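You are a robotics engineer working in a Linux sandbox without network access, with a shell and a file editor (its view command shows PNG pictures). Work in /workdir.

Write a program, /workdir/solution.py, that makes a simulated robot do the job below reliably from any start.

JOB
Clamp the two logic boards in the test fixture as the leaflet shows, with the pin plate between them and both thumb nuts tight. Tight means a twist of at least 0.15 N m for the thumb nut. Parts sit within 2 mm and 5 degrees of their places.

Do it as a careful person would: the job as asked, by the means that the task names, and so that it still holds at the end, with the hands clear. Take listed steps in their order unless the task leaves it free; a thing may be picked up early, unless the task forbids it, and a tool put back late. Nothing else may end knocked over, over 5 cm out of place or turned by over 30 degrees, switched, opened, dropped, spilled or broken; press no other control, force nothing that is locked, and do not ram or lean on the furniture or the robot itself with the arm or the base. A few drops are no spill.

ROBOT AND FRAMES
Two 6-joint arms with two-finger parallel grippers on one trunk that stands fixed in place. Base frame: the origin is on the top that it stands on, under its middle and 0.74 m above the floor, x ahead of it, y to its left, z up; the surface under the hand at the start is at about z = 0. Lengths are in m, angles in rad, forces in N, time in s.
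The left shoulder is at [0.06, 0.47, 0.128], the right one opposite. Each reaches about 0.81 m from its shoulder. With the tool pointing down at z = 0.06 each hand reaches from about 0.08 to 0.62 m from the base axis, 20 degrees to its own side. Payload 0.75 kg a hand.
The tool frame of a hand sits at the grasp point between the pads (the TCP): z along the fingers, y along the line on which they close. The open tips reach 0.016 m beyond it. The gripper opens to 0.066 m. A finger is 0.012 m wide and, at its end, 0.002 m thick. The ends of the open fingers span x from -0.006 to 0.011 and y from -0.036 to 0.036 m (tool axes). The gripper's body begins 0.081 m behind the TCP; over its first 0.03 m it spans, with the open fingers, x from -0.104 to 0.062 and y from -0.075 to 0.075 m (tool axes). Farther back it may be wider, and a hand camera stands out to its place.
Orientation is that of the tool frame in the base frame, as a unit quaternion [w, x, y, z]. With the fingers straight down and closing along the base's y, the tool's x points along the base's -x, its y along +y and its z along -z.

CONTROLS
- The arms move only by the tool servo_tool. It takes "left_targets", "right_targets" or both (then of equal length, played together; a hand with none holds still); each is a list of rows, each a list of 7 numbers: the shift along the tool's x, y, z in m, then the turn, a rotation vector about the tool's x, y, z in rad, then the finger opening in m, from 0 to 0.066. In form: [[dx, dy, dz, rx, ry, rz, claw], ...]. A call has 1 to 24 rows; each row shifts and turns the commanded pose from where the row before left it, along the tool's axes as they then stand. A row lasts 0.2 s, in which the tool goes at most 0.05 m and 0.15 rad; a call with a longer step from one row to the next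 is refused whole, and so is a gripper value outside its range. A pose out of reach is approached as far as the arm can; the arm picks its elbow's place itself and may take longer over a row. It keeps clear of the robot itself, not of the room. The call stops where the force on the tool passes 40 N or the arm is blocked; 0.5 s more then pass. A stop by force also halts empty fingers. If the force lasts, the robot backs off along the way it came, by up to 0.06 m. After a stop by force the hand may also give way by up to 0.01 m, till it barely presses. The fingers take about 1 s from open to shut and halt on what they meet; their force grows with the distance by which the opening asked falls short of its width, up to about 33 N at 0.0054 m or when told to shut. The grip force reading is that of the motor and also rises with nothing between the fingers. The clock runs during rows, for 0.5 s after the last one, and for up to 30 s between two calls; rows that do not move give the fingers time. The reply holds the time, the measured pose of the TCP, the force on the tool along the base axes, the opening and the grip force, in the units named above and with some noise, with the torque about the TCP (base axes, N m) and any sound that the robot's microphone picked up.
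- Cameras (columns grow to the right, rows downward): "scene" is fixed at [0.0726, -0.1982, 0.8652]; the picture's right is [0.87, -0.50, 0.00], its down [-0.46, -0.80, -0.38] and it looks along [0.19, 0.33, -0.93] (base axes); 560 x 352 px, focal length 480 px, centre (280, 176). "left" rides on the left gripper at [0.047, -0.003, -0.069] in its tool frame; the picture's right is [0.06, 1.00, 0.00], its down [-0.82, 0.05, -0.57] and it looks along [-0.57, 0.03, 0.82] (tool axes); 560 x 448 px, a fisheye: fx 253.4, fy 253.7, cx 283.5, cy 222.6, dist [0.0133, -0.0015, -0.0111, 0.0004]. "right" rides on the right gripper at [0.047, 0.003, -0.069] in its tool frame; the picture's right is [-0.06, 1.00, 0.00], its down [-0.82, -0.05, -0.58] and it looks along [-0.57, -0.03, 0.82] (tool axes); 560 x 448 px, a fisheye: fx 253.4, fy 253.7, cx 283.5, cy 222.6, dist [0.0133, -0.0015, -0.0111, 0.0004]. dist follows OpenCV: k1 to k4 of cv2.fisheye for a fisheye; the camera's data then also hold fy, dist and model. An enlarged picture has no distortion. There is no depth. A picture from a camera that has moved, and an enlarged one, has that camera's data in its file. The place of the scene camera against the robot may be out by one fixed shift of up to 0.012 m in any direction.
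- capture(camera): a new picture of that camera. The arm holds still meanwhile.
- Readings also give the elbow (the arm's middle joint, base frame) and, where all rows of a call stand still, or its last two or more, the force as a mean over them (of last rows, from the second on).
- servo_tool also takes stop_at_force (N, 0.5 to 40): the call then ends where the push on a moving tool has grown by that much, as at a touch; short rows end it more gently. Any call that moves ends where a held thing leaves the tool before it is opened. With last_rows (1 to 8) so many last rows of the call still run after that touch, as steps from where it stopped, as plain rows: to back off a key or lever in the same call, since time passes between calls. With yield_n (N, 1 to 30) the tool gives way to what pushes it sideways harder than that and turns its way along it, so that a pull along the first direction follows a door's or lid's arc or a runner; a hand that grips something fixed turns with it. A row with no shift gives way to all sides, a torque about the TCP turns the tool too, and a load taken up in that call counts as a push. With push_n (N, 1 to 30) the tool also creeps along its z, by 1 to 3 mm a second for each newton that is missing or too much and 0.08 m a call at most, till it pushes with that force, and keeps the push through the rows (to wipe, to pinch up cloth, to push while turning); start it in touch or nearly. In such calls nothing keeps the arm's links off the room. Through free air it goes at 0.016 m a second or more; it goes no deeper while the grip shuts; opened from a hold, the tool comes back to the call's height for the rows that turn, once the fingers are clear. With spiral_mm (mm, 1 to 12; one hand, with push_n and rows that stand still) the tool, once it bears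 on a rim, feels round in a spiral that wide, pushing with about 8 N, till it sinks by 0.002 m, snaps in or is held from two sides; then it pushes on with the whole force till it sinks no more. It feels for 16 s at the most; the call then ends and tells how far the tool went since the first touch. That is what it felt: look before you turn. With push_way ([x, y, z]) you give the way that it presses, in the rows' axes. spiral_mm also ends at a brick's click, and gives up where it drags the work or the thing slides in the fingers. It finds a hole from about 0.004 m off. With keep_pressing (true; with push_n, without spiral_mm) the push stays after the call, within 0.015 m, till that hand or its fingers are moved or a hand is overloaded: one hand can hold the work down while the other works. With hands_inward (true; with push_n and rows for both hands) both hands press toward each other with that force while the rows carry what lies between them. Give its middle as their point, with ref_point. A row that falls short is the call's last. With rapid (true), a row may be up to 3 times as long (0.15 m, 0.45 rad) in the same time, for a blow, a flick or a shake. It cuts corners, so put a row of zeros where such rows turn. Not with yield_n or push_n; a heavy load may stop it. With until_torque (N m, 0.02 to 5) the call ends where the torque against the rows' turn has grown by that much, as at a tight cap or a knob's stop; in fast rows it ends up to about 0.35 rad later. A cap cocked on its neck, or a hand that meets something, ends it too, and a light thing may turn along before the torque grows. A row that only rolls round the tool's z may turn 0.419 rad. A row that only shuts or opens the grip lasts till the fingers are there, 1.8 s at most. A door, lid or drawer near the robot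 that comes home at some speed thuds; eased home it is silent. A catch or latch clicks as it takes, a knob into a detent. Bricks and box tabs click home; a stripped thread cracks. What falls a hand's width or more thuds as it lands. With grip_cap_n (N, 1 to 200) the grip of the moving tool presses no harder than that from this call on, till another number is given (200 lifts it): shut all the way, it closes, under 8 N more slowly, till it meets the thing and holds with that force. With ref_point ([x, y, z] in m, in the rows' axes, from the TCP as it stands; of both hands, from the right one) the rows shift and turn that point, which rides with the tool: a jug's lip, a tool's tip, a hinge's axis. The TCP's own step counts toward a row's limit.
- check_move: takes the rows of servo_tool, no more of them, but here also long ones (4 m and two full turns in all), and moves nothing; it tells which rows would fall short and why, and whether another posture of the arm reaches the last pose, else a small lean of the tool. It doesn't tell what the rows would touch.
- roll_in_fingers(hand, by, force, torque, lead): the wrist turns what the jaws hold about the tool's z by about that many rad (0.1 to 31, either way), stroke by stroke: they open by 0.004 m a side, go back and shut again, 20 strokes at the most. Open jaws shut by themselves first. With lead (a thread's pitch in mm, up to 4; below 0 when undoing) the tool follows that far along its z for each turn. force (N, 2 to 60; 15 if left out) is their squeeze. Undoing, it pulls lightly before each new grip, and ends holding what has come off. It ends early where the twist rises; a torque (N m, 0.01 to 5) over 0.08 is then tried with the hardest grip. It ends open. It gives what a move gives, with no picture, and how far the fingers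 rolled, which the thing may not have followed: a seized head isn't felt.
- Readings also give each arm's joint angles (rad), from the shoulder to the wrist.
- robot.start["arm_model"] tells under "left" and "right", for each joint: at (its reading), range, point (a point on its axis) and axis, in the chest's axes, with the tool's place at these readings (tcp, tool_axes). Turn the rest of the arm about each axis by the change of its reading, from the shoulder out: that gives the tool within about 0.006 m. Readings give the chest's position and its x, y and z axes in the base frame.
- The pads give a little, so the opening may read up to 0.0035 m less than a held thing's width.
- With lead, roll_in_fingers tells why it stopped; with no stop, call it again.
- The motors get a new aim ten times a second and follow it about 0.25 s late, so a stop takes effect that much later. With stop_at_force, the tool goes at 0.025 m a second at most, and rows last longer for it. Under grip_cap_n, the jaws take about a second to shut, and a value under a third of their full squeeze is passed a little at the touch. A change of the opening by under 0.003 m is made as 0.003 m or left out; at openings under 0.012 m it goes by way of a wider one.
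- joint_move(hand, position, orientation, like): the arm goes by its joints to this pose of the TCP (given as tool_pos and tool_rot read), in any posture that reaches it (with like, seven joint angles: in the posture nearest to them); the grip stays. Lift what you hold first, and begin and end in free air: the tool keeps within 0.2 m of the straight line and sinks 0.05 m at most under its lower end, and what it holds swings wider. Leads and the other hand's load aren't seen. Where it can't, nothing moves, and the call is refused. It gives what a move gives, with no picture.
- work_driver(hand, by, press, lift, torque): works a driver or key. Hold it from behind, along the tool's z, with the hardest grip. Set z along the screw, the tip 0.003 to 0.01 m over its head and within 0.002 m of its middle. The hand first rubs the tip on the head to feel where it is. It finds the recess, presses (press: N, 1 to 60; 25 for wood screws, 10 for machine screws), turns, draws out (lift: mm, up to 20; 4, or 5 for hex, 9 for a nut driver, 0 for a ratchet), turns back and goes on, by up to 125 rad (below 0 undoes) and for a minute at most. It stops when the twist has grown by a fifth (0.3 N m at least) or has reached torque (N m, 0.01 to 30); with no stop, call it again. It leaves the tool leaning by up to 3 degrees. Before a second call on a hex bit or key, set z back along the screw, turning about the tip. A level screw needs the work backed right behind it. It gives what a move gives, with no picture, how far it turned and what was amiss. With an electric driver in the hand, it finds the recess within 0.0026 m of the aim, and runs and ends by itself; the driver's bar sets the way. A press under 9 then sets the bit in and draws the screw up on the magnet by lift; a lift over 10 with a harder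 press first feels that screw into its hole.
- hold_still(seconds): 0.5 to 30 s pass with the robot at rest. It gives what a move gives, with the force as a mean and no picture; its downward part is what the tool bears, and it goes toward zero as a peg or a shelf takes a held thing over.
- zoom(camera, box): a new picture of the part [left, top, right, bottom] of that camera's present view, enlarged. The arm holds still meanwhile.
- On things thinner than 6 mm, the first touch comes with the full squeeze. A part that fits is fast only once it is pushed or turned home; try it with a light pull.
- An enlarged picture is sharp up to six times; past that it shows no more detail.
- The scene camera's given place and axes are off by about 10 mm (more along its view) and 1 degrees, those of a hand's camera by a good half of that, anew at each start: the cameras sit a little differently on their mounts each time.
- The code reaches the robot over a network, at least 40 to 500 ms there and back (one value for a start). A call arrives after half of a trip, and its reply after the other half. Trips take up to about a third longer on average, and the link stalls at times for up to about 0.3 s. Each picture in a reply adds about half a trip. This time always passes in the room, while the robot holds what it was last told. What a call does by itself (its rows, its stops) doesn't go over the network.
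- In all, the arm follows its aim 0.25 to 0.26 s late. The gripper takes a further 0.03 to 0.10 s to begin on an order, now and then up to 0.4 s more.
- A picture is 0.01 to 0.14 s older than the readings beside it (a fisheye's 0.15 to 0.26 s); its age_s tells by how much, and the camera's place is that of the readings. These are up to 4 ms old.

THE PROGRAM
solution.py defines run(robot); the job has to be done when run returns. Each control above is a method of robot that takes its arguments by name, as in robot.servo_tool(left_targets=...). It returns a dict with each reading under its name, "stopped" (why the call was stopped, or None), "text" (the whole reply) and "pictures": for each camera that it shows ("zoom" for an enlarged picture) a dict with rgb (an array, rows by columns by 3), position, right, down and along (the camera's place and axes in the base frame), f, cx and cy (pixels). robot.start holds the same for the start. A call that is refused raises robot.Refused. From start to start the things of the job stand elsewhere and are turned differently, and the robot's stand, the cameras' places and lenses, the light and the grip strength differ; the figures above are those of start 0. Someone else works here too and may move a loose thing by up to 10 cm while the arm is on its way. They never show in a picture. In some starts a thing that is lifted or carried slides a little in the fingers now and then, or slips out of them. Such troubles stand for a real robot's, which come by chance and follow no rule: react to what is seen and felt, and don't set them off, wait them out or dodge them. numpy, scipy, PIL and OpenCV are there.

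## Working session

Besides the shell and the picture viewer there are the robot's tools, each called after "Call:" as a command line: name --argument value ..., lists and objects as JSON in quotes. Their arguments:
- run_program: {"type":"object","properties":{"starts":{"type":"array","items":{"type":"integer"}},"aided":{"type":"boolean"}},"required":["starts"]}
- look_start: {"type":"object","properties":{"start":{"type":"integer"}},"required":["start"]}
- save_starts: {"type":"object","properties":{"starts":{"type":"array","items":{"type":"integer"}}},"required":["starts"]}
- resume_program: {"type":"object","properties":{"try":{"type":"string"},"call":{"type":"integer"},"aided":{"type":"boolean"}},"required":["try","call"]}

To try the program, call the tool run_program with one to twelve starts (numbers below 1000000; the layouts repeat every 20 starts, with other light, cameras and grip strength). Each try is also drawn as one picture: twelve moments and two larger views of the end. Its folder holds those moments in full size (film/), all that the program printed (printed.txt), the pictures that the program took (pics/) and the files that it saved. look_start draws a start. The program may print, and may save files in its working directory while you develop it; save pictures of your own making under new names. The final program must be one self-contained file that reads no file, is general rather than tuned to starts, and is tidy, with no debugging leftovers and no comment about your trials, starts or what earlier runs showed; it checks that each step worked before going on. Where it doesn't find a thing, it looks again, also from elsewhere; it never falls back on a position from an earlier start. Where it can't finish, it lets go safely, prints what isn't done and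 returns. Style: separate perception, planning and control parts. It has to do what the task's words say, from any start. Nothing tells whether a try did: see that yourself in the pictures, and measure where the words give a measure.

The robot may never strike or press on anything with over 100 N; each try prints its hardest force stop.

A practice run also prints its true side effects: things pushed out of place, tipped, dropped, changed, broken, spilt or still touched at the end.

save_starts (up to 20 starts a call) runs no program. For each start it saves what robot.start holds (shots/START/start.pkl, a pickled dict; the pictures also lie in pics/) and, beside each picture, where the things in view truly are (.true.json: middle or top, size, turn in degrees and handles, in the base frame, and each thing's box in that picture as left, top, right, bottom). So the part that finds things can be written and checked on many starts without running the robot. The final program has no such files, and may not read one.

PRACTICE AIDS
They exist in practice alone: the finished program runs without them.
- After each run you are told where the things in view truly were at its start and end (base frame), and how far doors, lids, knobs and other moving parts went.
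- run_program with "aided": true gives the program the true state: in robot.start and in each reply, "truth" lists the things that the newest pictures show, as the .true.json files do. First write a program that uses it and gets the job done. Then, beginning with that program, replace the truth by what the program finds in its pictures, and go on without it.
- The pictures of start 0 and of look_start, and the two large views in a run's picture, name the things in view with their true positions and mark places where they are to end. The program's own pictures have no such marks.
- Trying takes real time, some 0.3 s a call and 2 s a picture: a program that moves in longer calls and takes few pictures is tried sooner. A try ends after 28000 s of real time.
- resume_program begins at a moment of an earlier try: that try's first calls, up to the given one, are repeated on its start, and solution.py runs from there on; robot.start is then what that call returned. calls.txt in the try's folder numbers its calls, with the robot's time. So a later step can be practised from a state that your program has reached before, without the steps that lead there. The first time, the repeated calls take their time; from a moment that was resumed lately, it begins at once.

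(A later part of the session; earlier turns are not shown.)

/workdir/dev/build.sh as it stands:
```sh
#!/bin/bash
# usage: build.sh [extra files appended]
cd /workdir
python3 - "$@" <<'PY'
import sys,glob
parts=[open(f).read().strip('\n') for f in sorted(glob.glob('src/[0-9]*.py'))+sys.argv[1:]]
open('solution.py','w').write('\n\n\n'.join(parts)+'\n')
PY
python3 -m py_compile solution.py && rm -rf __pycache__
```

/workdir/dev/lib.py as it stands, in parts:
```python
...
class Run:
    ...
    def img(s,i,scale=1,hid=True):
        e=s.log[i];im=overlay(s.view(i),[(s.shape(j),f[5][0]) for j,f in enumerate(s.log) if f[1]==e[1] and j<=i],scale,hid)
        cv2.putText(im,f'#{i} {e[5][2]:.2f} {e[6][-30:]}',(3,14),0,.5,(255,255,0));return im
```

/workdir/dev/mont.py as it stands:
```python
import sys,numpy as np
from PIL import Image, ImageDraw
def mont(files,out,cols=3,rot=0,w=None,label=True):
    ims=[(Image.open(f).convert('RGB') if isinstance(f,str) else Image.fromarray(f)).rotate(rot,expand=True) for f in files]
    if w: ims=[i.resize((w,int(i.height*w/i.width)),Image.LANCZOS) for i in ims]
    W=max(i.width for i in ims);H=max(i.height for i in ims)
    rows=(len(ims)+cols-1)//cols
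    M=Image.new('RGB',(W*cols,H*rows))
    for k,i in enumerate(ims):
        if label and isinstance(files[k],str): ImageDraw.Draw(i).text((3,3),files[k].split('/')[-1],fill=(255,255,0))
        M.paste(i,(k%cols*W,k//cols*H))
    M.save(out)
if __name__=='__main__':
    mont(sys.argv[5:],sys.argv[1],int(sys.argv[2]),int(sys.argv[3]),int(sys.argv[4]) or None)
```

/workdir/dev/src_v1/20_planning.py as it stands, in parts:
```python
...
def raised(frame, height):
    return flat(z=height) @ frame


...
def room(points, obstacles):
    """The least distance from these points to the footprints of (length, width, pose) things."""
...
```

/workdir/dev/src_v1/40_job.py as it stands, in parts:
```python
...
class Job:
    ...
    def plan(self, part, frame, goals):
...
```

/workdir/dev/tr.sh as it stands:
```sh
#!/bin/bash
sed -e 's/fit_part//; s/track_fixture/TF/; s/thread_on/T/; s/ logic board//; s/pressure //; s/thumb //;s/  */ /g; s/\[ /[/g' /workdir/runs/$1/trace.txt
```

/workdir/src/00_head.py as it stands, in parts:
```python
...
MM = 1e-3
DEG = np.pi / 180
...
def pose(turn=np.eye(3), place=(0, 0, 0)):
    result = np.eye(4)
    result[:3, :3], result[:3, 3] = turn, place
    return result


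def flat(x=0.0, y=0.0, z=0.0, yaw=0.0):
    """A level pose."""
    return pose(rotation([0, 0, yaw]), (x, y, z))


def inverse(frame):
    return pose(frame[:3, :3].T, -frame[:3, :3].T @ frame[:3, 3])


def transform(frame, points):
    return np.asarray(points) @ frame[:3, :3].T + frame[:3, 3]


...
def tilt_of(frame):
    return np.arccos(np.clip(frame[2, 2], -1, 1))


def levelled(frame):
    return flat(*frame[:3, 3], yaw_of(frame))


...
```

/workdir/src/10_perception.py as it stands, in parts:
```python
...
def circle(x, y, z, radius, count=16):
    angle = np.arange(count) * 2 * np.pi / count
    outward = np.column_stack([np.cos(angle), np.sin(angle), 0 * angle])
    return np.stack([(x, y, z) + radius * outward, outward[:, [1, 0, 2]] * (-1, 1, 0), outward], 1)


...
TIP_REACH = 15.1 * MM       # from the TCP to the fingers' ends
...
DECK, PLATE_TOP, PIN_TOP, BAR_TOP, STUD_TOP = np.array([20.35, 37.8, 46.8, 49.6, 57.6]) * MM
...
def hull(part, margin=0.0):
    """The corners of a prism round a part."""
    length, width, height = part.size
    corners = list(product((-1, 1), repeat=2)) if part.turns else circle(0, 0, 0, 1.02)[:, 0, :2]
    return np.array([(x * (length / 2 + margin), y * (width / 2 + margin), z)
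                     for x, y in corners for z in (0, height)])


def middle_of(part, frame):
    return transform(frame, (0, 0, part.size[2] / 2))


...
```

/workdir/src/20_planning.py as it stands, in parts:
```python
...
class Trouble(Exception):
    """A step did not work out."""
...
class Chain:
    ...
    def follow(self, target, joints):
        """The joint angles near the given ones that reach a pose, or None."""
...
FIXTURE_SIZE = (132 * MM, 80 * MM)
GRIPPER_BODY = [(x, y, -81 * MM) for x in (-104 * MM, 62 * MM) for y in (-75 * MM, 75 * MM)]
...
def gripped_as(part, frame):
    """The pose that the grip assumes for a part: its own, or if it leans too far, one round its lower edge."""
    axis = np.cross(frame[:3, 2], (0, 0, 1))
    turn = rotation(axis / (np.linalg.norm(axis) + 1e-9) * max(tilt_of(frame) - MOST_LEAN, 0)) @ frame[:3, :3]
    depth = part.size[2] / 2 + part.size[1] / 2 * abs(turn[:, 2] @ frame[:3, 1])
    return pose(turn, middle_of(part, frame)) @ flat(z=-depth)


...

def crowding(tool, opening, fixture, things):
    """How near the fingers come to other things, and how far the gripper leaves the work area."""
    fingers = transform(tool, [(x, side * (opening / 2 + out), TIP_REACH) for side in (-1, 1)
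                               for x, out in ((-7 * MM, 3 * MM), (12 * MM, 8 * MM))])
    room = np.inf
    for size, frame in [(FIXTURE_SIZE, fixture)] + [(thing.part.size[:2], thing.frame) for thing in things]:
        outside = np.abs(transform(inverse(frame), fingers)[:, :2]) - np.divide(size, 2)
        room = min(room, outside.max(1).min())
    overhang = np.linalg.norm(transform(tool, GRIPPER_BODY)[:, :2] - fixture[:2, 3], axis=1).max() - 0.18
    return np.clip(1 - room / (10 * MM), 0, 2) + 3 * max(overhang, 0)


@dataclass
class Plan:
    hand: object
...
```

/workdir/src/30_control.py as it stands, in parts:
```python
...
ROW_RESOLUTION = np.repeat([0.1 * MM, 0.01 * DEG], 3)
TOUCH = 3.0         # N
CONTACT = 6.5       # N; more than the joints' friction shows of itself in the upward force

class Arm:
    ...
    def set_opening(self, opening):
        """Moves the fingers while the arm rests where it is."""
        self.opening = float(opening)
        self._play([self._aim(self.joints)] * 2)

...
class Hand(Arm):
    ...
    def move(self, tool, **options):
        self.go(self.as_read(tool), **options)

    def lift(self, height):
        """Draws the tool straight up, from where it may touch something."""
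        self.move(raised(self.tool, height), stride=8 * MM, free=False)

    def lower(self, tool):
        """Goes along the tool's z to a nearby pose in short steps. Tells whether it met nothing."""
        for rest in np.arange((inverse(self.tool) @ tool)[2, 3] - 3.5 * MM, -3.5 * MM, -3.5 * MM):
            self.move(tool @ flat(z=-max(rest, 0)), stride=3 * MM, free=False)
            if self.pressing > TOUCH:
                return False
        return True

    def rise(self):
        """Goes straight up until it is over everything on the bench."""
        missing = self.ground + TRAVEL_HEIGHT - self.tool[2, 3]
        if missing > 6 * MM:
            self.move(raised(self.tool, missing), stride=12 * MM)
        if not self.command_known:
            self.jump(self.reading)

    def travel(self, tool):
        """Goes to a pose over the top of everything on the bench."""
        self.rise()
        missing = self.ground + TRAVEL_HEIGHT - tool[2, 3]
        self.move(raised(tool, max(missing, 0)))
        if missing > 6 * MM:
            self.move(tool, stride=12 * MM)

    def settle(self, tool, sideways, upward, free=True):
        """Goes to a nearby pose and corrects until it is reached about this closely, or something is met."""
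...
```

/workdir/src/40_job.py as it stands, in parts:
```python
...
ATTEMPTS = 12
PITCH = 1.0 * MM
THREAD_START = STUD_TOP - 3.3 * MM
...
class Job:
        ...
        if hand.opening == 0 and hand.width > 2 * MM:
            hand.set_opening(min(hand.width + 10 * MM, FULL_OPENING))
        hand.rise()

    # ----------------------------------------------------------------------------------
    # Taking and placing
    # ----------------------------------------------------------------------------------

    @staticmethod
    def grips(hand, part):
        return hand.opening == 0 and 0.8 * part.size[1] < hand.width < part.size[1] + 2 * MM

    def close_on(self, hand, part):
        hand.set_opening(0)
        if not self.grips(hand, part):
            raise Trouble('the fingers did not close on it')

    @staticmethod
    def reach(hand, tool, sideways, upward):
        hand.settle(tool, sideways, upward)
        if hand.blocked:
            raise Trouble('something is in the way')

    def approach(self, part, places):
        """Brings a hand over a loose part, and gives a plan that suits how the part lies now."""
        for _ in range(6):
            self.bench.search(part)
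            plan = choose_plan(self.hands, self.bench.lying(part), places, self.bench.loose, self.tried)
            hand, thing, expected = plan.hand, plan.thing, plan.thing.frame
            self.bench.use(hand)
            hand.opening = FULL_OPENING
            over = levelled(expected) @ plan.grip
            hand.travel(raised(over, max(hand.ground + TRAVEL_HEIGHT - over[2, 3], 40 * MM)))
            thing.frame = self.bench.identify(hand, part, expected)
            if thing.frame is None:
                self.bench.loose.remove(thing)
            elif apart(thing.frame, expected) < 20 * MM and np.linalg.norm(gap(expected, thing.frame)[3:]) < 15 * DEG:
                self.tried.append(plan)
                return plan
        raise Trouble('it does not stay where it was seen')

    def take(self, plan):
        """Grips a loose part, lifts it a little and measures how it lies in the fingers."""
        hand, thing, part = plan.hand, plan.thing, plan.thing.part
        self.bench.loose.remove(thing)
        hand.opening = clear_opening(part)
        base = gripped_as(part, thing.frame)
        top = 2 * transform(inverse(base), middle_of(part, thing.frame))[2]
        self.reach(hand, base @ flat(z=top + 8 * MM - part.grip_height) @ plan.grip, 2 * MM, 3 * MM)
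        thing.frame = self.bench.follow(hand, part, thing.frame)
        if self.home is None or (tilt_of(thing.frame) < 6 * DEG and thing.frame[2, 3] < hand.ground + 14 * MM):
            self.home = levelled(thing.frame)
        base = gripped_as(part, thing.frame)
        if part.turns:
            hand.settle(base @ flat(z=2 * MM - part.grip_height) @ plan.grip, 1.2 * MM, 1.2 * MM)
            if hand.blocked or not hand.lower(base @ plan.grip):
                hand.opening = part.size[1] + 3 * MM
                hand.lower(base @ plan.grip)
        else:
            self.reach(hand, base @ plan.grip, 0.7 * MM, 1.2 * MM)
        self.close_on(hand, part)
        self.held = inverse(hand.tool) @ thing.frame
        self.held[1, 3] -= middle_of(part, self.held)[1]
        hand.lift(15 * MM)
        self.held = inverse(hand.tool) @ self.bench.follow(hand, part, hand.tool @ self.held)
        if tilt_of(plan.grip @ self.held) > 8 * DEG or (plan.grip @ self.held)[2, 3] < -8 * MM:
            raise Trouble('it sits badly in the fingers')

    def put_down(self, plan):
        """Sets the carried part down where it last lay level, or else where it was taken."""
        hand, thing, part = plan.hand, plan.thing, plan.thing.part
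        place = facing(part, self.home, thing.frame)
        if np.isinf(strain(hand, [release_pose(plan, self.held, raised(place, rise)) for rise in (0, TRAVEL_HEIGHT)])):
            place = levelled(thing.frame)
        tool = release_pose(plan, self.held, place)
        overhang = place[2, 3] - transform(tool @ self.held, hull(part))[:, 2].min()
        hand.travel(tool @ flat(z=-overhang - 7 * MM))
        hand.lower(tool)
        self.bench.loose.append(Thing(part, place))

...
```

```bash
cd /workdir && dev/tr.sh 026_start13 | sed -n '/INJECT green/,$p' | sed -n '7,16p' | cut -c1-170; echo; dev/tr.sh 026_start18 | sed -n '/INJECT pin/,$p' | sed -n '7,14p' | cut -c1-170; echo; dev/tr.sh 026_start19 | sed -n '/INJECT pin/,$p' | sed -n '7,14p' | cut -c1-170; echo;  dev/tr.sh 026_start1 | sed -n '/INJECT nut/,$p' | grep -E "PRINT|#|--|take" | sed -n '1,44p' | cut -c1-150
```

```text
[42] l approach/search/vantages/travel step [48.7 80.3 179.6] miss [0.5 -0.1 2.1] F [-0.6 2.3 -0.4] p -1.1 w 66.0
 #21 pic21@44 approach/search/identify/find_part: green [-0.7 -0. -6.3 -1.8 0.6 -0.1] n=159 share=0.70
 #22 pic21@44 approach/search/identify/find_part: green [-0. 0. 0.1 -0.1 0.1 -0. ] n=200 share=0.88
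[45] l approach/travel step [-70.9 10. -191. ] miss [0.2 0.4 0.1] F [1. -0.5 0.8] p 0.0 w 66.0
 #23 pic22@46 approach/identify/find_part: green [-0.5 -1. -0.4 0.6 0.5 -1.7] n=220 share=0.98
 #24 pic22@46 approach/identify/find_part: green [0. 0. -0. 0.1 -0. -0. ] n=179 share=0.80
[47] l take/reach/settle step [1.1 -2.2 -68.9] miss [-0.7 -1.5 8.6] F [-2.9 9.2 24.4] p 23.6 w 40.5
PRINT green: something is in the way
[48] l run/let_go/rise step [0. 0. 60.2] miss [0.2 -0.2 -1.2] F [0.2 -0.4 -2.1] p -2.9 w 42.0
[49] l approach/search/vantages/travel step [69.6 -6.4 190.1] miss [0.9 0.5 -0.1] F [-1.8 2.1 -1.8] p -2.6 w 66.0

[116] r approach/search/vantages/travel step [102.1 -135.2 178.1] miss [0. -0.2 1.4] F [0.7 -0.5 -0.9] p -2.0 w 65.5
 #53 pic55@118 approach/search/identify/find_part: pin plate [-0.1 -0.9 -6.7 -2.9 0.8 -0.3] n=114 share=0.61
 #54 pic55@118 approach/search/identify/find_part: pin plate [0. -0. -0. -0.1 -0.1 -0. ] n=114 share=0.61
[119] r approach/search/vantages/travel step [-40. -59.8 -71.4] miss [1. -0.6 -1.4] F [2.6 2.8 0.4] p 0.0 w 65.5
 #55 pic57@121 approach/search/identify/find_part: pin plate [-1.8 -0.7 -5.9 -1.2 -1.7 0.5] n=114 share=0.61
 #56 pic57@121 approach/search/identify/find_part: pin plate [-0. 0. 0. 0. 0. 0.] n=114 share=0.61
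[122] r approach/search/vantages/travel step [99. -59.4 -18.6] miss [-0.7 0.1 -2. ] F [-2. -1.1 0.2] p 0.0 w 65.5
 #57 pic59@124 approach/search/identify/find_part: pin plate [-8.2 -5.9 -13.7 -0.5 1.2 -0. ] n=114 share=0.61

[101] r approach/search/vantages/travel step [47.2 -78.9 178. ] miss [-0.3 0.7 0.7] F [-1.9 -2.9 -2.2] p -3.3 w 65.9
 #49 pic48@103 approach/search/identify/find_part: pin plate [1.2 0. 1. -0.5 -0.1 0.3] n=19 share=0.10
 #50 pic48@103 approach/search/identify/find_part: pin plate [-11.3 -0.1 -2.5 0. -18. -0. ] n=37 share=0.20
[104] r approach/search/vantages/travel step [-39.7 -60.7 -70.7] miss [1.2 0.7 -1.7] F [2.2 3.4 0.7] p 0.0 w 65.9
[106] r approach/search/vantages/travel step [98.8 -60.7 -18.3] miss [0.1 0. -0.4] F [-2.9 -2.2 -1.1] p 0.0 w 65.9
[108] r approach/search/vantages/travel step [-50.1 220. -9.6] miss [-0.6 -0.7 -1.1] F [-3.5 -4.9 -2.2] p 0.0 w 65.9
[110] r approach/search/vantages/travel step [60.6 -119.3 81.1] miss [1.3 1.4 -1.2] F [2.2 4.1 0.7] p 2.9 w 65.9
[112] r search/vantages/use/travel step [8.7 -211.4 -18.8] miss [-0.3 -0.4 1. ] F [1.3 0.7 1.9] p 0.0 w 65.9

PRINT nut: INJECTED drop mid
 #107 pic103@273 approach/identify/find_part: nut [-3.4 -2.5 11.4 -1.4 1.9 -0. ] n=143 share=0.85
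[274] l take/reach/settle step [-5.7 0.4 -62. ] miss [-0.3 0.2 -0.9] F [-0.4 0.1 1.3] p 0.0 w 38.0
 #108 pic104@275 take/follow: nut [-0.4 -1. 6.7 24. -1.5 -0.3] n=13 share=0.08
PRINT nut: lost sight of the thumb nut
 #109 pic106@280 approach/search/identify/find_part: nut [-0.6 -0.8 -0.3 -3. 11.3 9.8] n=134 share=0.80
 #110 pic107@281 approach/search/identify/find_part: nut [-2.8 0.6 -11.2 -0.4 0.5 -0. ] n=129 share=0.90
 #111 pic108@285 approach/identify/find_part: nut [-3.7 4.9 -25.2 -1. -0.3 0. ] n=120 share=0.83
[286] r take/reach/settle step [4.8 -7. -69.4] miss [-0.1 -0.5 -0.3] F [0. 0. 1.4] p 0.0 w 38.0
 #112 pic109@287 take/follow: nut [0.2 -0.1 1.2 -1.6 -16. -0.4] n=101 share=0.60
 -- nut in fixture [1.2 81.9 -11.3] tilt [-16. -4.9] | in hand [-0.2 -0.3 37.6]
[288] r take/reach/settle step [-1.8 4.7 -19.8] miss [2. 2.4 12. ] F [-3.4 -7.6 14.4] p 13.0 w 38.4
PRINT nut: something is in the way
 #113 pic110@294 approach/identify/find_part: nut [-0.3 -1.2 1.1 -0.6 -0.7 -0.1] n=142 share=0.85
[295] l take/reach/settle step [-4.4 -2.1 -61.1] miss [-0.6 0.6 -0.7] F [-0.7 0. 1. ] p 0.0 w 38.0
 #114 pic111@296 take/follow: nut [-0.2 0.5 1.4 1.4 0.3 -0. ] n=145 share=0.86
 -- nut in fixture [-88.9 90.6 -2.7] tilt [0.9 -0.7] | in hand [0.4 1.1 37. ]
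[297] l take/reach/settle step [0.4 -0.3 -18.4] miss [-1. 0.3 -0.5] F [0.1 -0.4 1.8] p 0.0 w 38.0
[298] l take/reach/settle step [1. -0.3 0. ] miss [-0.3 -1.2 0.3] F [-0.1 1.8 -0.2] p -2.0 w 38.0
[299] l take/reach/settle step [0.3 1.2 0. ] miss [-0.2 1.2 -1.2] F [2.2 -3.1 -0.5] p -2.3 w 38.0
[300] l take/reach/settle step [0.2 -1.2 1.4] miss [0.6 -0.4 1. ] F [0.7 -0.4 -0.8] p -2.6 w 38.0
[301] l take/reach/settle step [-0.6 0.4 -1. ] miss [0.2 -0.1 0.2] F [1.4 -2.2 0.3] p -1.5 w 38.0
[303] l take/lift step [0. 0. 15.] miss [0.1 0.1 -1.6] F [0. 0.1 -2.2] p -4.0 w 24.2
 #115 pic112@304 take/follow: nut [-0. 0.1 0.3 -0.2 -0.6 -0. ] n=111 share=0.96
 -- nut in fixture [-88.9 91.1 11. ] tilt [0.2 -0.5] | in hand [0.1 0.1 18.6]
PRINT nut: the left arm stopped in row 7 (left hand): the held thing left the tool; the commanded pose is now the measured one
 #116 pic114@310 approach/search/identify/find_part: nut [-11.5 6.9 -17.5 -26.5 -0.9 0.1] n=50 share=0.37
 #117 pic115@311 approach/search/identify/find_part: nut [-2.5 0.8 4.7 2.3 11.2 -7.5] n=137 share=0.82
 #118 pic116@312 approach/search/identify/find_part: nut [3.4 0.2 -13.4 -0.9 -0.6 -0.3] n=145 share=0.86
 #119 pic117@315 approach/identify/find_part: nut [-5.6 -4.8 -29. 0.7 -0.3 0.1] n=129 share=0.90
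[316] r take/reach/settle step [8.6 -8.9 -62.7] miss [-0.9 -2.5 -5.5] F [0.1 -0.1 2.2] p 0.0 w 38.0
[317] r take/reach/settle step [0.9 2.5 5.5] miss [0.9 1. -2.1] F [0.3 0.2 -1.2] p -3.4 w 38.0
 #120 pic118@318 take/follow: nut [-0.9 -0.9 0.7 -10.8 -12.3 2.4] n=104 share=0.62
 -- nut in fixture [1.1 82. -10.6] tilt [-16.8 -0.9] | in hand [0.3 2.3 36.3]
[319] r take/reach/settle step [-2.6 4. -18.5] miss [3.5 -0.8 11.4] F [-3.7 -6.3 15.2] p 13.0 w 37.5
PRINT nut: something is in the way
 #121 pic119@324 approach/identify/find_part: nut [1.1 2.1 4.3 0.2 -0.1 -0.1] n=140 share=0.83
[325] l take/reach/settle step [-4. -1.6 -58.5] miss [0.3 0.4 -1.6] F [0.7 0. 0.2] p 0.0 w 38.0
 #122 pic120@326 take/follow: nut [-0.3 0.8 0.1 0.7 -0.7 0. ] n=137 share=0.82
 -- nut in fixture [-88.2 90.4 -3.1] tilt [0.9 -0.8] | in hand [-0. -0.7 37.5]
[327] l take/reach/settle step [-0.7 0.2 -18.9] miss [-0.4 -1. 1. ] F [0.3 -0.6 0.7] p 0.0 w 38.0
[328] l take/reach/settle step [0.4 1. -1. ] miss [-1.1 0.7 -0.7] F [2.1 -3.2 -1.2] p -1.9 w 38.0
[329] l take/reach/settle step [1.1 -0.7 0.7] miss [-0.6 0.5 -0.5] F [1.5 -2.4 -1.2] p -1.9 w 38.0
[330] l take/reach/settle step [0.6 -0.5 0. ] miss [-0.9 1.1 -1. ] F [0.2 -0.1 -1. ] p -1.7 w 38.0
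```

```bash
cd /workdir && python3 - <<'EOF'
exec(open('/workdir/dev/lib.py').read())
ims=[]
for n,ii in (('026_start13',(22,23)),('026_start18',(53,)),('026_start19',(50,)),('026_start1',(110,111,112,117))):
    r=Run(n);ims+=[r.img(i,.7) for i in ii]
mont(ims,'pics/a.png',4)
EOF
```

```text
(no output)
```

View /workdir/pics/a.png

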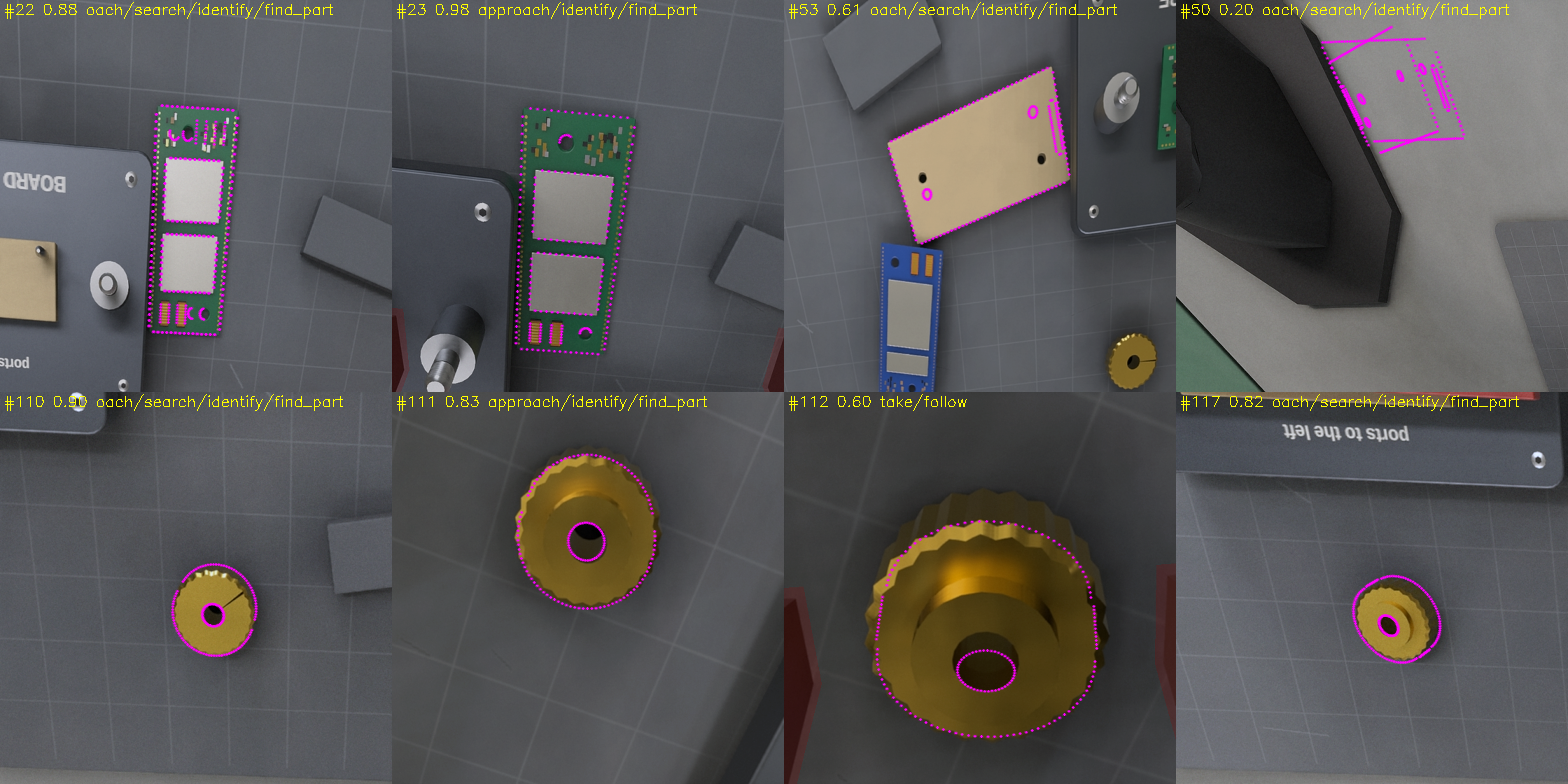

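```bash
cd /workdir && dev/tr.sh 026_start1 | grep -B3 "left the tool" | cut -c1-170 | head -5; python3 - <<'EOF'
p='src/20_planning.py';s=open(p).read()
a=s.index("def crowding(");b=s.index("@dataclass\nclass Plan")
s=s[:a]+'''def room_at(points, fixture, things):
    """How far the nearest of these points is, sideways, from the fixture and from other things."""
    outlines = [(FIXTURE_SIZE, fixture)] + [(thing.part.size[:2], thing.frame) for thing in things]
    return min((np.abs(transform(inverse(frame), points)[:, :2]) - np.divide(size, 2)).max(1).min()
               for size, frame in outlines)


def crowding(tool, opening, fixture, things):
    """How near the fingers come to other things, and how far the gripper leaves the work area."""
    fingers = transform(tool, [(x, side * (opening / 2 + out), TIP_REACH) for side in (-1, 1)
                               for x, out in ((-7 * MM, 3 * MM), (12 * MM, 8 * MM))])
    overhang = np.linalg.norm(transform(tool, GRIPPER_BODY)[:, :2] - fixture[:2, 3], axis=1).max() - 0.18
    return np.clip(1 - room_at(fingers, fixture, things) / (10 * MM), 0, 2) + 3 * max(overhang, 0)


def way_out(thing, fixture, things):
    """The short level shift that gives a hemmed-in thing the most room."""
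    corners = hull(thing.part)
    points = transform(thing.frame, np.vstack([corners * (share, 1, 0) for share in (0, 0.5, 1)]))
    shifts = 25 * MM * circle(0, 0, 0, 1)[:, 0]
    return pose(place=max(shifts, key=lambda shift: room_at(points + shift, fixture, things)))


'''+s[b:]
open(p,'w').write(s)
p='src/40_job.py';s=open(p).read()
a=s.index("        base = gripped_as(part, thing.frame)\n        top =");b=s.index("        self.close_on(hand, part)\n        self.held")
s=s[:a]+'''        hover = max(middle_of(part, thing.frame)[2] + part.size[2] / 2 + 8 * MM, hand.ground + DECK + 4 * MM)
        base = gripped_as(part, thing.frame)
        self.reach(hand, base @ flat(z=hover - base[2, 3] - part.grip_height) @ plan.grip, 2 * MM, 3 * MM)
        thing.frame = self.bench.follow(hand, part, thing.frame)
        if self.home is None or (tilt_of(thing.frame) < 6 * DEG and thing.frame[2, 3] < hand.ground + 14 * MM):
            self.home = levelled(thing.frame)
        if not self.straddle(plan):
            self.drag_clear(plan)
            raise Trouble('there was no room for the fingers')
'''+s[b:]
s=s.replace('''    def put_down(self, plan):''','''    @staticmethod
    def straddle(plan):
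        """Lowers the fingers on both sides of a part, closer to it if they meet something. Tells whether they got there."""
        hand, part = plan.hand, plan.thing.part
        base = gripped_as(part, plan.thing.frame)
        tool = base @ plan.grip
        beside = tool @ flat(z=min(part.grip_height - 2 * MM, 0))
        if hand.lower(beside @ flat(z=-3 * MM)):
            hand.settle(beside, (1.2 if part.turns else 0.7) * MM, 1.2 * MM)
            if not hand.blocked and hand.lower(tool):
                return True
        hand.opening = part.size[1] + 3 * MM
        hand.lower(tool)
        return transform(inverse(base) @ hand.tool, (0, 0, TIP_REACH))[2] < 0.6 * part.size[2]

    def drag_clear(self, plan):
        """Sets the shut fingers on a part and draws it away from its neighbours."""
        hand, thing, part = plan.hand, plan.thing, plan.thing.part
        hand.rise()
        hand.set_opening(0)
        on_top = levelled(thing.frame) @ flat(z=part.size[2] - part.grip_height) @ plan.grip
        hand.travel(raised(on_top, DECK))
        hand.lower(raised(on_top, -5 * MM))
        hand.move(way_out(thing, hand.fixture, self.bench.loose) @ raised(hand.tool, -2 * MM), stride=4 * MM, free=False)
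        hand.lift(15 * MM)

    def put_down(self, plan):''')
open(p,'w').write(s)
p='src/30_control.py';s=open(p).read()
s=s.replace("np.arange((inverse(self.tool) @ tool)[2, 3] - 3.5 * MM, -3.5 * MM, -3.5 * MM)","np.arange((inverse(self.tool) @ tool)[2, 3] - 3.5 * MM, -2 * MM, -3.5 * MM)")
open(p,'w').write(s)
EOF
sed -n '/def take/,/def straddle/p' src/40_job.py
```

```text
[303] l take/lift step [0. 0. 15.] miss [0.1 0.1 -1.6] F [0. 0.1 -2.2] p -4.0 w 24.2
 #115 pic112@304 take/follow: nut [-0. 0.1 0.3 -0.2 -0.6 -0. ] n=111 share=0.96
 -- nut in fixture [-88.9 91.1 11. ] tilt [0.2 -0.5] | in hand [0.1 0.1 18.6]
[305] TEXT ['stopped in row 7 (left hand): the held thing left the tool; the commanded pose is now the measured one']
[305] l T/travel/rise step [0. 0. 65.4] miss [-0.6 -0.8 0.4] F [0.1 -0.4 -1.5] p -3.3 w 0.0
    def take(self, plan):
        """Grips a loose part, lifts it a little and measures how it lies in the fingers."""
        hand, thing, part = plan.hand, plan.thing, plan.thing.part
        self.bench.loose.remove(thing)
        hand.opening = clear_opening(part)
        hover = max(middle_of(part, thing.frame)[2] + part.size[2] / 2 + 8 * MM, hand.ground + DECK + 4 * MM)
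        base = gripped_as(part, thing.frame)
        self.reach(hand, base @ flat(z=hover - base[2, 3] - part.grip_height) @ plan.grip, 2 * MM, 3 * MM)
        thing.frame = self.bench.follow(hand, part, thing.frame)
        if self.home is None or (tilt_of(thing.frame) < 6 * DEG and thing.frame[2, 3] < hand.ground + 14 * MM):
            self.home = levelled(thing.frame)
        if not self.straddle(plan):
            self.drag_clear(plan)
            raise Trouble('there was no room for the fingers')
        self.close_on(hand, part)
        self.held = inverse(hand.tool) @ thing.frame
        self.held[1, 3] -= middle_of(part, self.held)[1]
        hand.lift(15 * MM)
        self.held = inverse(hand.tool) @ self.bench.follow(hand, part, hand.tool @ self.held)
        if tilt_of(plan.grip @ self.held) > 8 * DEG or (plan.grip @ self.held)[2, 3] < -8 * MM:
            raise Trouble('it sits badly in the fingers')

    @staticmethod
    def straddle(plan):
```

```bash
cd /workdir && python3 - <<'EOF'
p='src/30_control.py';s=open(p).read()
a=s.index("        for rest in np.arange(");b=s.index("        return True\n\n    def rise")
s=s[:a]+'''        way = max((inverse(self.tool) @ tool)[2, 3], 0)
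        for rest in np.linspace(way, 0, round(way / (3.5 * MM)) + 1)[1:]:
            self.move(tool @ flat(z=-rest), stride=3 * MM, free=False)
            if self.blocked:
                return False
'''+s[b:]
s=s.replace("TOUCH = 3.0         # N\n","")
open(p,'w').write(s)
p='src/40_job.py';s=open(p).read()
s=s.replace("PITCH = 1.0","TOUCH = 3.0             # N\nPITCH = 1.0",1)
s=s.replace("@ raised(hand.tool, -2 * MM), stride=4","@ hand.tool, stride=4")
open(p,'w').write(s)
EOF
dev/build.sh dev/debug.py
```

```text
(no output)
```

Call:
run_program --starts '[13,17,19,1,3,2,80,81]'

```text
start 13: the program ran to its end; ended at 639 s after 558 calls; force stops 0; side effects: none; picture: runs/027_start13/film.png
truly, at the start (base frame, m): green logic board middle [0.185, 0.175, 0.016], turned -104.0 degrees; pin plate middle [0.172, -0.12, 0.017], turned -69.0 degrees; blue logic board middle [0.272, -0.125, 0.016], turned -12.0 degrees; pressure bar middle [0.27, 0.195, 0.018], turned -81.0 degrees; thumb nut middle [0.3, 0.06, 0.014], turned 90.0 degrees; thumb nut middle [0.316, 0.001, 0.014], turned -115.0 degrees; test fixture leaflet middle [0.486, 0.057, 0.133], turned -94.0 degrees; test fixture middle [0.205, 0.025, 0.035], turned -90.0 degrees; grey job board middle [0.23, 0.025, 0.007], turned -90.0 degrees
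truly, at the end (base frame, m): green logic board middle [0.205, 0.025, 0.036], turned -90.0 degrees; pin plate middle [0.204, 0.025, 0.041], turned -90.0 degrees; blue logic board middle [0.205, 0.025, 0.045], turned -90.0 degrees; pressure bar middle [0.205, 0.024, 0.051], turned -90.0 degrees; thumb nut middle [0.205, 0.077, 0.063], turned -136.0 degrees; thumb nut middle [0.204, -0.027, 0.063], turned -5.0 degrees; pencil middle [0.553, -0.369, 0.089], turned -29.0 degrees; pen middle [0.556, -0.4, 0.075], turned 29.0 degrees; marker pen middle [0.583, -0.368, 0.072], turned 17.0 degrees; pen middle [0.579, -0.413, 0.075], turned 91.0 degrees; pen middle [0.605, -0.371, 0.075], turned -152.0 degrees; pencil middle [0.608, -0.4, 0.089], turned 150.0 degrees; pen pot middle [0.581, -0.385, 0.049], turned -90.0 degrees; test fixture leaflet middle [0.486, 0.057, 0.133], turned -94.0 degrees; tissue box middle [0.55, 0.555, 0.085], turned -82.0 degrees; test fixture middle [0.205, 0.025, 0.035], turned -90.0 degrees
Done: the boards are clamped and both thumb nuts are tight.

start 17: the program ran to its end; ended at 648 s after 554 calls; force stops 0; side effects: none; picture: runs/027_start17/film.png
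truly, at the start (base frame, m): green logic board middle [0.235, 0.175, 0.016], turned -104.0 degrees; pin plate middle [0.222, -0.12, 0.017], turned -69.0 degrees; blue logic board middle [0.322, -0.125, 0.016], turned -12.0 degrees; pressure bar middle [0.32, 0.195, 0.018], turned -81.0 degrees; thumb nut middle [0.35, 0.06, 0.014], turned 90.0 degrees; thumb nut middle [0.337, -0.025, 0.014], turned 129.0 degrees; test fixture middle [0.255, 0.025, 0.035], turned -90.0 degrees; test fixture leaflet middle [0.543, -0.015, 0.133], turned -84.0 degrees; grey job board middle [0.28, 0.025, 0.007], turned -90.0 degrees; pencil middle [0.603, -0.369, 0.089], turned -29.0 degrees; pen middle [0.606, -0.4, 0.075], turned 29.0 degrees; marker pen middle [0.633, -0.368, 0.072], turned 17.0 degrees; pen middle [0.655, -0.371, 0.075], turned -152.0 degrees
truly, at the end (base frame, m): green logic board middle [0.256, 0.026, 0.036], turned -91.0 degrees; pin plate middle [0.256, 0.026, 0.041], turned -90.0 degrees; blue logic board middle [0.255, 0.026, 0.045], turned -90.0 degrees; pressure bar middle [0.256, 0.026, 0.051], turned -91.0 degrees; thumb nut middle [0.256, 0.078, 0.063], turned -40.0 degrees; thumb nut middle [0.255, -0.026, 0.063], turned -178.0 degrees; pencil middle [0.603, -0.369, 0.089], turned -29.0 degrees; pen middle [0.606, -0.4, 0.075], turned 29.0 degrees; marker pen middle [0.633, -0.368, 0.072], turned 17.0 degrees; pen middle [0.629, -0.413, 0.075], turned 91.0 degrees; pen middle [0.655, -0.371, 0.075], turned -152.0 degrees; pencil middle [0.658, -0.4, 0.089], turned 150.0 degrees; pen pot middle [0.631, -0.385, 0.049], turned -90.0 degrees; duct tape middle [0.6, -0.51, 0.024], turned -90.0 degrees; test fixture middle [0.256, 0.026, 0.035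], turned -90.0 degrees; tissue box middle [0.6, 0.555, 0.085], turned -82.0 degrees
Done: the boards are clamped and both thumb nuts are tight.

start 19: the program ran to its end; ended at 717 s after 554 calls; force stops 0; side effects: none; picture: runs/027_start19/film.png
truly, at the start (base frame, m): green logic board middle [0.185, 0.125, 0.016], turned -104.0 degrees; pin plate middle [0.172, -0.17, 0.017], turned -69.0 degrees; blue logic board middle [0.272, -0.175, 0.016], turned -12.0 degrees; pressure bar middle [0.27, 0.145, 0.018], turned -81.0 degrees; thumb nut middle [0.292, 0.036, 0.014], turned -130.0 degrees; thumb nut middle [0.286, -0.088, 0.014], turned -161.0 degrees; test fixture leaflet middle [0.488, -0.088, 0.133], turned -89.0 degrees; test fixture middle [0.205, -0.025, 0.035], turned -90.0 degrees; grey job board middle [0.23, -0.025, 0.007], turned -90.0 degrees; pencil middle [0.553, -0.419, 0.089], turned -29.0 degrees; pen middle [0.556, -0.45, 0.075], turned 29.0 degrees; pen pot middle [0.581, -0.435, 0.049], turned -90.0 degrees; pen middle [0.579, -0.463, 0.075], turned 91.0 degrees; pencil middle [0.608, -0.45, 0.089], turned 150.0 degrees
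truly, at the end (base frame, m): green logic board middle [0.205, -0.024, 0.036], turned -91.0 degrees; pin plate middle [0.205, -0.024, 0.041], turned -90.0 degrees; blue logic board middle [0.205, -0.024, 0.045], turned -91.0 degrees; pressure bar middle [0.205, -0.024, 0.051], turned -91.0 degrees; thumb nut middle [0.206, 0.028, 0.063], turned 74.0 degrees; thumb nut middle [0.205, -0.076, 0.063], turned -116.0 degrees; pencil middle [0.553, -0.419, 0.089], turned -29.0 degrees; pen middle [0.556, -0.45, 0.075], turned 29.0 degrees; marker pen middle [0.583, -0.418, 0.072], turned 17.0 degrees; test fixture leaflet middle [0.488, -0.088, 0.133], turned -89.0 degrees; pen middle [0.579, -0.463, 0.075], turned 91.0 degrees; pen middle [0.605, -0.421, 0.075], turned -152.0 degrees; tissue box middle [0.55, 0.505, 0.085], turned -82.0 degrees; pencil middle [0.608, -0.45, 0.089], turned 150.0 degrees; pen pot middle [0.581, -0.435, 0.049], turned -90.0 degrees; duct tape middle [0.55, -0.56, 0.024], turned -90.0 degrees
Done: the boards are clamped and both thumb nuts are tight.

start 1: the program ran to its end; ended at 680 s after 568 calls; force stops 0; side effects: none; picture: runs/027_start1/film.png
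truly, at the start (base frame, m): green logic board middle [0.185, 0.125, 0.016], turned -104.0 degrees; pin plate middle [0.172, -0.17, 0.017], turned -69.0 degrees; blue logic board middle [0.272, -0.175, 0.016], turned -12.0 degrees; pressure bar middle [0.27, 0.145, 0.018], turned -81.0 degrees; thumb nut middle [0.287, 0.01, 0.014], turned 124.0 degrees; thumb nut middle [0.3, -0.06, 0.014], turned 90.0 degrees; test fixture leaflet middle [0.477, -0.108, 0.133], turned -92.0 degrees; test fixture middle [0.205, -0.025, 0.035], turned -90.0 degrees; grey job board middle [0.23, -0.025, 0.007], turned -90.0 degrees; pencil middle [0.553, -0.419, 0.089], turned -29.0 degrees; pen middle [0.556, -0.45, 0.075], turned 29.0 degrees; marker pen middle [0.583, -0.418, 0.072], turned 17.0 degrees; pen middle [0.605, -0.421, 0.075], turned -152.0 degrees
truly, at the end (base frame, m): green logic board middle [0.205, -0.024, 0.036], turned -90.0 degrees; pin plate middle [0.205, -0.024, 0.041], turned -90.0 degrees; blue logic board middle [0.205, -0.024, 0.045], turned -90.0 degrees; pressure bar middle [0.205, -0.025, 0.051], turned -90.0 degrees; thumb nut middle [0.205, 0.028, 0.063], turned -24.0 degrees; thumb nut middle [0.205, -0.076, 0.063], turned 124.0 degrees; pencil middle [0.553, -0.419, 0.089], turned -29.0 degrees; pen middle [0.556, -0.45, 0.075], turned 29.0 degrees; test fixture leaflet middle [0.477, -0.108, 0.133], turned -92.0 degrees; marker pen middle [0.583, -0.418, 0.072], turned 17.0 degrees; tissue box middle [0.55, 0.505, 0.085], turned -82.0 degrees; pen middle [0.605, -0.421, 0.075], turned -152.0 degrees; pencil middle [0.608, -0.45, 0.089], turned 150.0 degrees; pen pot middle [0.581, -0.434, 0.049], turned -90.0 degrees; duct tape middle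 [0.55, -0.56, 0.024], turned -90.0 degrees; test fixture middle [0.205, -0.024, 0.035], turned -90.0 degrees
Done: the boards are clamped and both thumb nuts are tight.

start 3: the program ran to its end; ended at 650 s after 581 calls; force stops 0; side effects: none; picture: runs/027_start3/film.png
truly, at the start (base frame, m): green logic board middle [0.185, 0.125, 0.016], turned -104.0 degrees; pin plate middle [0.172, -0.17, 0.017], turned -69.0 degrees; blue logic board middle [0.272, -0.175, 0.016], turned -12.0 degrees; pressure bar middle [0.27, 0.145, 0.018], turned -81.0 degrees; thumb nut middle [0.31, -0.006, 0.014], turned 53.0 degrees; thumb nut middle [0.3, -0.06, 0.014], turned 90.0 degrees; test fixture leaflet middle [0.494, 0.008, 0.133], turned -84.0 degrees; test fixture middle [0.205, -0.025, 0.035], turned -90.0 degrees; grey job board middle [0.23, -0.025, 0.007], turned -90.0 degrees; pencil middle [0.553, -0.419, 0.089], turned -29.0 degrees; pen middle [0.556, -0.45, 0.075], turned 29.0 degrees; marker pen middle [0.583, -0.418, 0.072], turned 17.0 degrees; pen pot middle [0.581, -0.434, 0.049], turned -90.0 degrees; pen middle [0.58, -0.462, 0.075], turned 91.0 degrees
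truly, at the end (base frame, m): green logic board middle [0.204, -0.025, 0.036], turned -90.0 degrees; pin plate middle [0.205, -0.025, 0.041], turned -90.0 degrees; blue logic board middle [0.205, -0.026, 0.045], turned -91.0 degrees; pressure bar middle [0.205, -0.026, 0.051], turned -90.0 degrees; thumb nut middle [0.205, 0.026, 0.063], turned -168.0 degrees; thumb nut middle [0.205, -0.078, 0.063], turned 125.0 degrees; pencil middle [0.553, -0.419, 0.089], turned -29.0 degrees; pen middle [0.556, -0.45, 0.075], turned 29.0 degrees; marker pen middle [0.583, -0.418, 0.072], turned 17.0 degrees; pen middle [0.58, -0.462, 0.075], turned 91.0 degrees; pen middle [0.605, -0.421, 0.075], turned -152.0 degrees; tissue box middle [0.55, 0.505, 0.085], turned -82.0 degrees; pencil middle [0.608, -0.45, 0.089], turned 150.0 degrees; pen pot middle [0.581, -0.434, 0.049], turned -90.0 degrees; duct tape middle [0.55, -0.56, 0.024], turned -90.0 degrees; test fixture leaflet middle [0.494, 0.008, 0.133], turned -84.0 degrees
Done: the boards are clamped and both thumb nuts are tight.

start 2: the program ran to its end; ended at 914 s after 709 calls; force stops 0; side effects: none; picture: runs/027_start2/film.png
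truly, at the start (base frame, m): green logic board middle [0.135, 0.125, 0.016], turned -104.0 degrees; pin plate middle [0.122, -0.17, 0.017], turned -69.0 degrees; blue logic board middle [0.222, -0.175, 0.016], turned -12.0 degrees; pressure bar middle [0.22, 0.145, 0.018], turned -81.0 degrees; thumb nut middle [0.256, -0.006, 0.014], turned 159.0 degrees; thumb nut middle [0.25, -0.06, 0.014], turned 90.0 degrees; test fixture leaflet middle [0.44, -0.031, 0.133], turned -92.0 degrees; grey job board middle [0.18, -0.025, 0.007], turned -90.0 degrees; test fixture middle [0.155, -0.025, 0.035], turned -90.0 degrees; pencil middle [0.503, -0.419, 0.089], turned -29.0 degrees; marker pen middle [0.533, -0.418, 0.072], turned 17.0 degrees; pen middle [0.506, -0.45, 0.075], turned 29.0 degrees; pen middle [0.555, -0.421, 0.075], turned -152.0 degrees; pen pot middle [0.531, -0.435, 0.049], turned -90.0 degrees; pencil middle [0.558, -0.45, 0.089], turned 150.0 degrees; pen middle [0.529, -0.463, 0.075], turned 91.0 degrees
truly, at the end (base frame, m): pin plate middle [0.154, -0.026, 0.041], turned -90.0 degrees; blue logic board middle [0.154, -0.026, 0.045], turned -91.0 degrees; pressure bar middle [0.154, -0.025, 0.051], turned -91.0 degrees; thumb nut middle [0.155, 0.026, 0.063], turned -111.0 degrees; thumb nut middle [0.154, -0.078, 0.063], turned 134.0 degrees; pencil middle [0.503, -0.419, 0.089], turned -29.0 degrees; pen middle [0.506, -0.45, 0.075], turned 29.0 degrees; marker pen middle [0.533, -0.418, 0.072], turned 17.0 degrees; pen middle [0.529, -0.463, 0.075], turned 91.0 degrees; pen middle [0.555, -0.421, 0.075], turned -152.0 degrees; pencil middle [0.558, -0.45, 0.089], turned 150.0 degrees; tissue box middle [0.5, 0.505, 0.085], turned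 -82.0 degrees; pen pot middle [0.531, -0.435, 0.049], turned -90.0 degrees; test fixture leaflet middle [0.44, -0.031, 0.133], turned -92.0 degrees; duct tape middle [0.5, -0.56, 0.024], turned -90.0 degrees; grey job board middle [0.18, -0.025, 0.007], turned -90.0 degrees
pressure bar: the left arm stopped in row 5 (left hand): the held thing left the tool; the commanded pose is now the measured one
pressure bar: it sits badly in the fingers
pressure bar: the left arm stopped in row 1 (left hand): the held thing left the tool; the commanded pose is now the measured one
thumb nut: it does not come tight
Done: the boards are clamped and both thumb nuts are tight.

start 80: the program ran to its end; ended at 746 s after 603 calls; force stops 0; side effects: none; picture: runs/027_start80/film.png
truly, at the start (base frame, m): green logic board middle [0.235, 0.175, 0.016], turned -104.0 degrees; pin plate middle [0.222, -0.12, 0.017], turned -69.0 degrees; blue logic board middle [0.322, -0.125, 0.016], turned -12.0 degrees; pressure bar middle [0.32, 0.195, 0.018], turned -81.0 degrees; thumb nut middle [0.332, 0.069, 0.014], turned 100.0 degrees; thumb nut middle [0.35, -0.01, 0.014], turned 90.0 degrees; test fixture middle [0.255, 0.025, 0.035], turned -90.0 degrees; grey job board middle [0.28, 0.025, 0.007], turned -90.0 degrees; test fixture leaflet middle [0.529, 0.055, 0.133], turned -88.0 degrees; pencil middle [0.603, -0.369, 0.089], turned -29.0 degrees; pen middle [0.606, -0.4, 0.075], turned 29.0 degrees; pen middle [0.655, -0.371, 0.075], turned -152.0 degrees; pen pot middle [0.631, -0.384, 0.049], turned -90.0 degrees; pen middle [0.63, -0.412, 0.075], turned 91.0 degrees
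truly, at the end (base frame, m): green logic board middle [0.254, 0.025, 0.036], turned -90.0 degrees; pin plate middle [0.254, 0.025, 0.041], turned -90.0 degrees; blue logic board middle [0.254, 0.025, 0.045], turned -90.0 degrees; pressure bar middle [0.254, 0.025, 0.051], turned -90.0 degrees; thumb nut middle [0.254, 0.077, 0.063], turned -121.0 degrees; thumb nut middle [0.254, -0.027, 0.063], turned 122.0 degrees; pencil middle [0.603, -0.369, 0.089], turned -29.0 degrees; pen middle [0.606, -0.4, 0.075], turned 29.0 degrees; marker pen middle [0.633, -0.368, 0.072], turned 17.0 degrees; pen middle [0.63, -0.412, 0.075], turned 91.0 degrees; pen middle [0.655, -0.371, 0.075], turned -152.0 degrees; pencil middle [0.658, -0.4, 0.089], turned 150.0 degrees; pen pot middle [0.631, -0.384, 0.049], turned -90.0 degrees; test fixture leaflet middle [0.529, 0.055, 0.133], turned -88.0 degrees; test fixture middle [0.254, 0.025, 0.035], turned -90.0 degrees; tissue box middle [0.6, 0.555, 0.085], turned -82.0 degrees
green logic board: the left arm stopped in row 6 (left hand): the held thing left the tool; the commanded pose is now the measured one
Done: the boards are clamped and both thumb nuts are tight.

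start 81: the program ran to its end; ended at 712 s after 583 calls; force stops 0; side effects: none; picture: runs/027_start81/film.png
truly, at the start (base frame, m): green logic board middle [0.185, 0.125, 0.016], turned -104.0 degrees; pin plate middle [0.172, -0.17, 0.017], turned -69.0 degrees; blue logic board middle [0.272, -0.175, 0.016], turned -12.0 degrees; pressure bar middle [0.27, 0.145, 0.018], turned -81.0 degrees; thumb nut middle [0.287, 0.01, 0.014], turned 124.0 degrees; thumb nut middle [0.3, -0.06, 0.014], turned 90.0 degrees; test fixture leaflet middle [0.477, -0.108, 0.133], turned -93.0 degrees; test fixture middle [0.205, -0.025, 0.035], turned -90.0 degrees; grey job board middle [0.23, -0.025, 0.007], turned -90.0 degrees; pencil middle [0.553, -0.419, 0.089], turned -29.0 degrees; pen middle [0.556, -0.45, 0.075], turned 29.0 degrees; pen pot middle [0.581, -0.435, 0.049], turned -90.0 degrees; pen middle [0.579, -0.463, 0.075], turned 91.0 degrees
truly, at the end (base frame, m): pin plate middle [0.204, -0.026, 0.041], turned -91.0 degrees; blue logic board middle [0.204, -0.025, 0.045], turned -91.0 degrees; pressure bar middle [0.204, -0.025, 0.051], turned -91.0 degrees; thumb nut middle [0.205, 0.026, 0.063], turned -175.0 degrees; thumb nut middle [0.204, -0.078, 0.063], turned 125.0 degrees; pencil middle [0.553, -0.419, 0.089], turned -29.0 degrees; test fixture leaflet middle [0.477, -0.108, 0.133], turned -93.0 degrees; marker pen middle [0.583, -0.418, 0.072], turned 17.0 degrees; tissue box middle [0.55, 0.505, 0.085], turned -82.0 degrees; pen middle [0.605, -0.421, 0.075], turned -152.0 degrees; pencil middle [0.608, -0.45, 0.089], turned 150.0 degrees; pen pot middle [0.581, -0.435, 0.049], turned -90.0 degrees; duct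 tape middle [0.55, -0.56, 0.024], turned -90.0 degrees; test fixture middle [0.204, -0.026, 0.035], turned -91.0 degrees; grey job board middle [0.23, -0.025, 0.007], turned -90.0 degrees
thumb nut: lost sight of the thumb nut
Done: the boards are clamped and both thumb nuts are tight.
```

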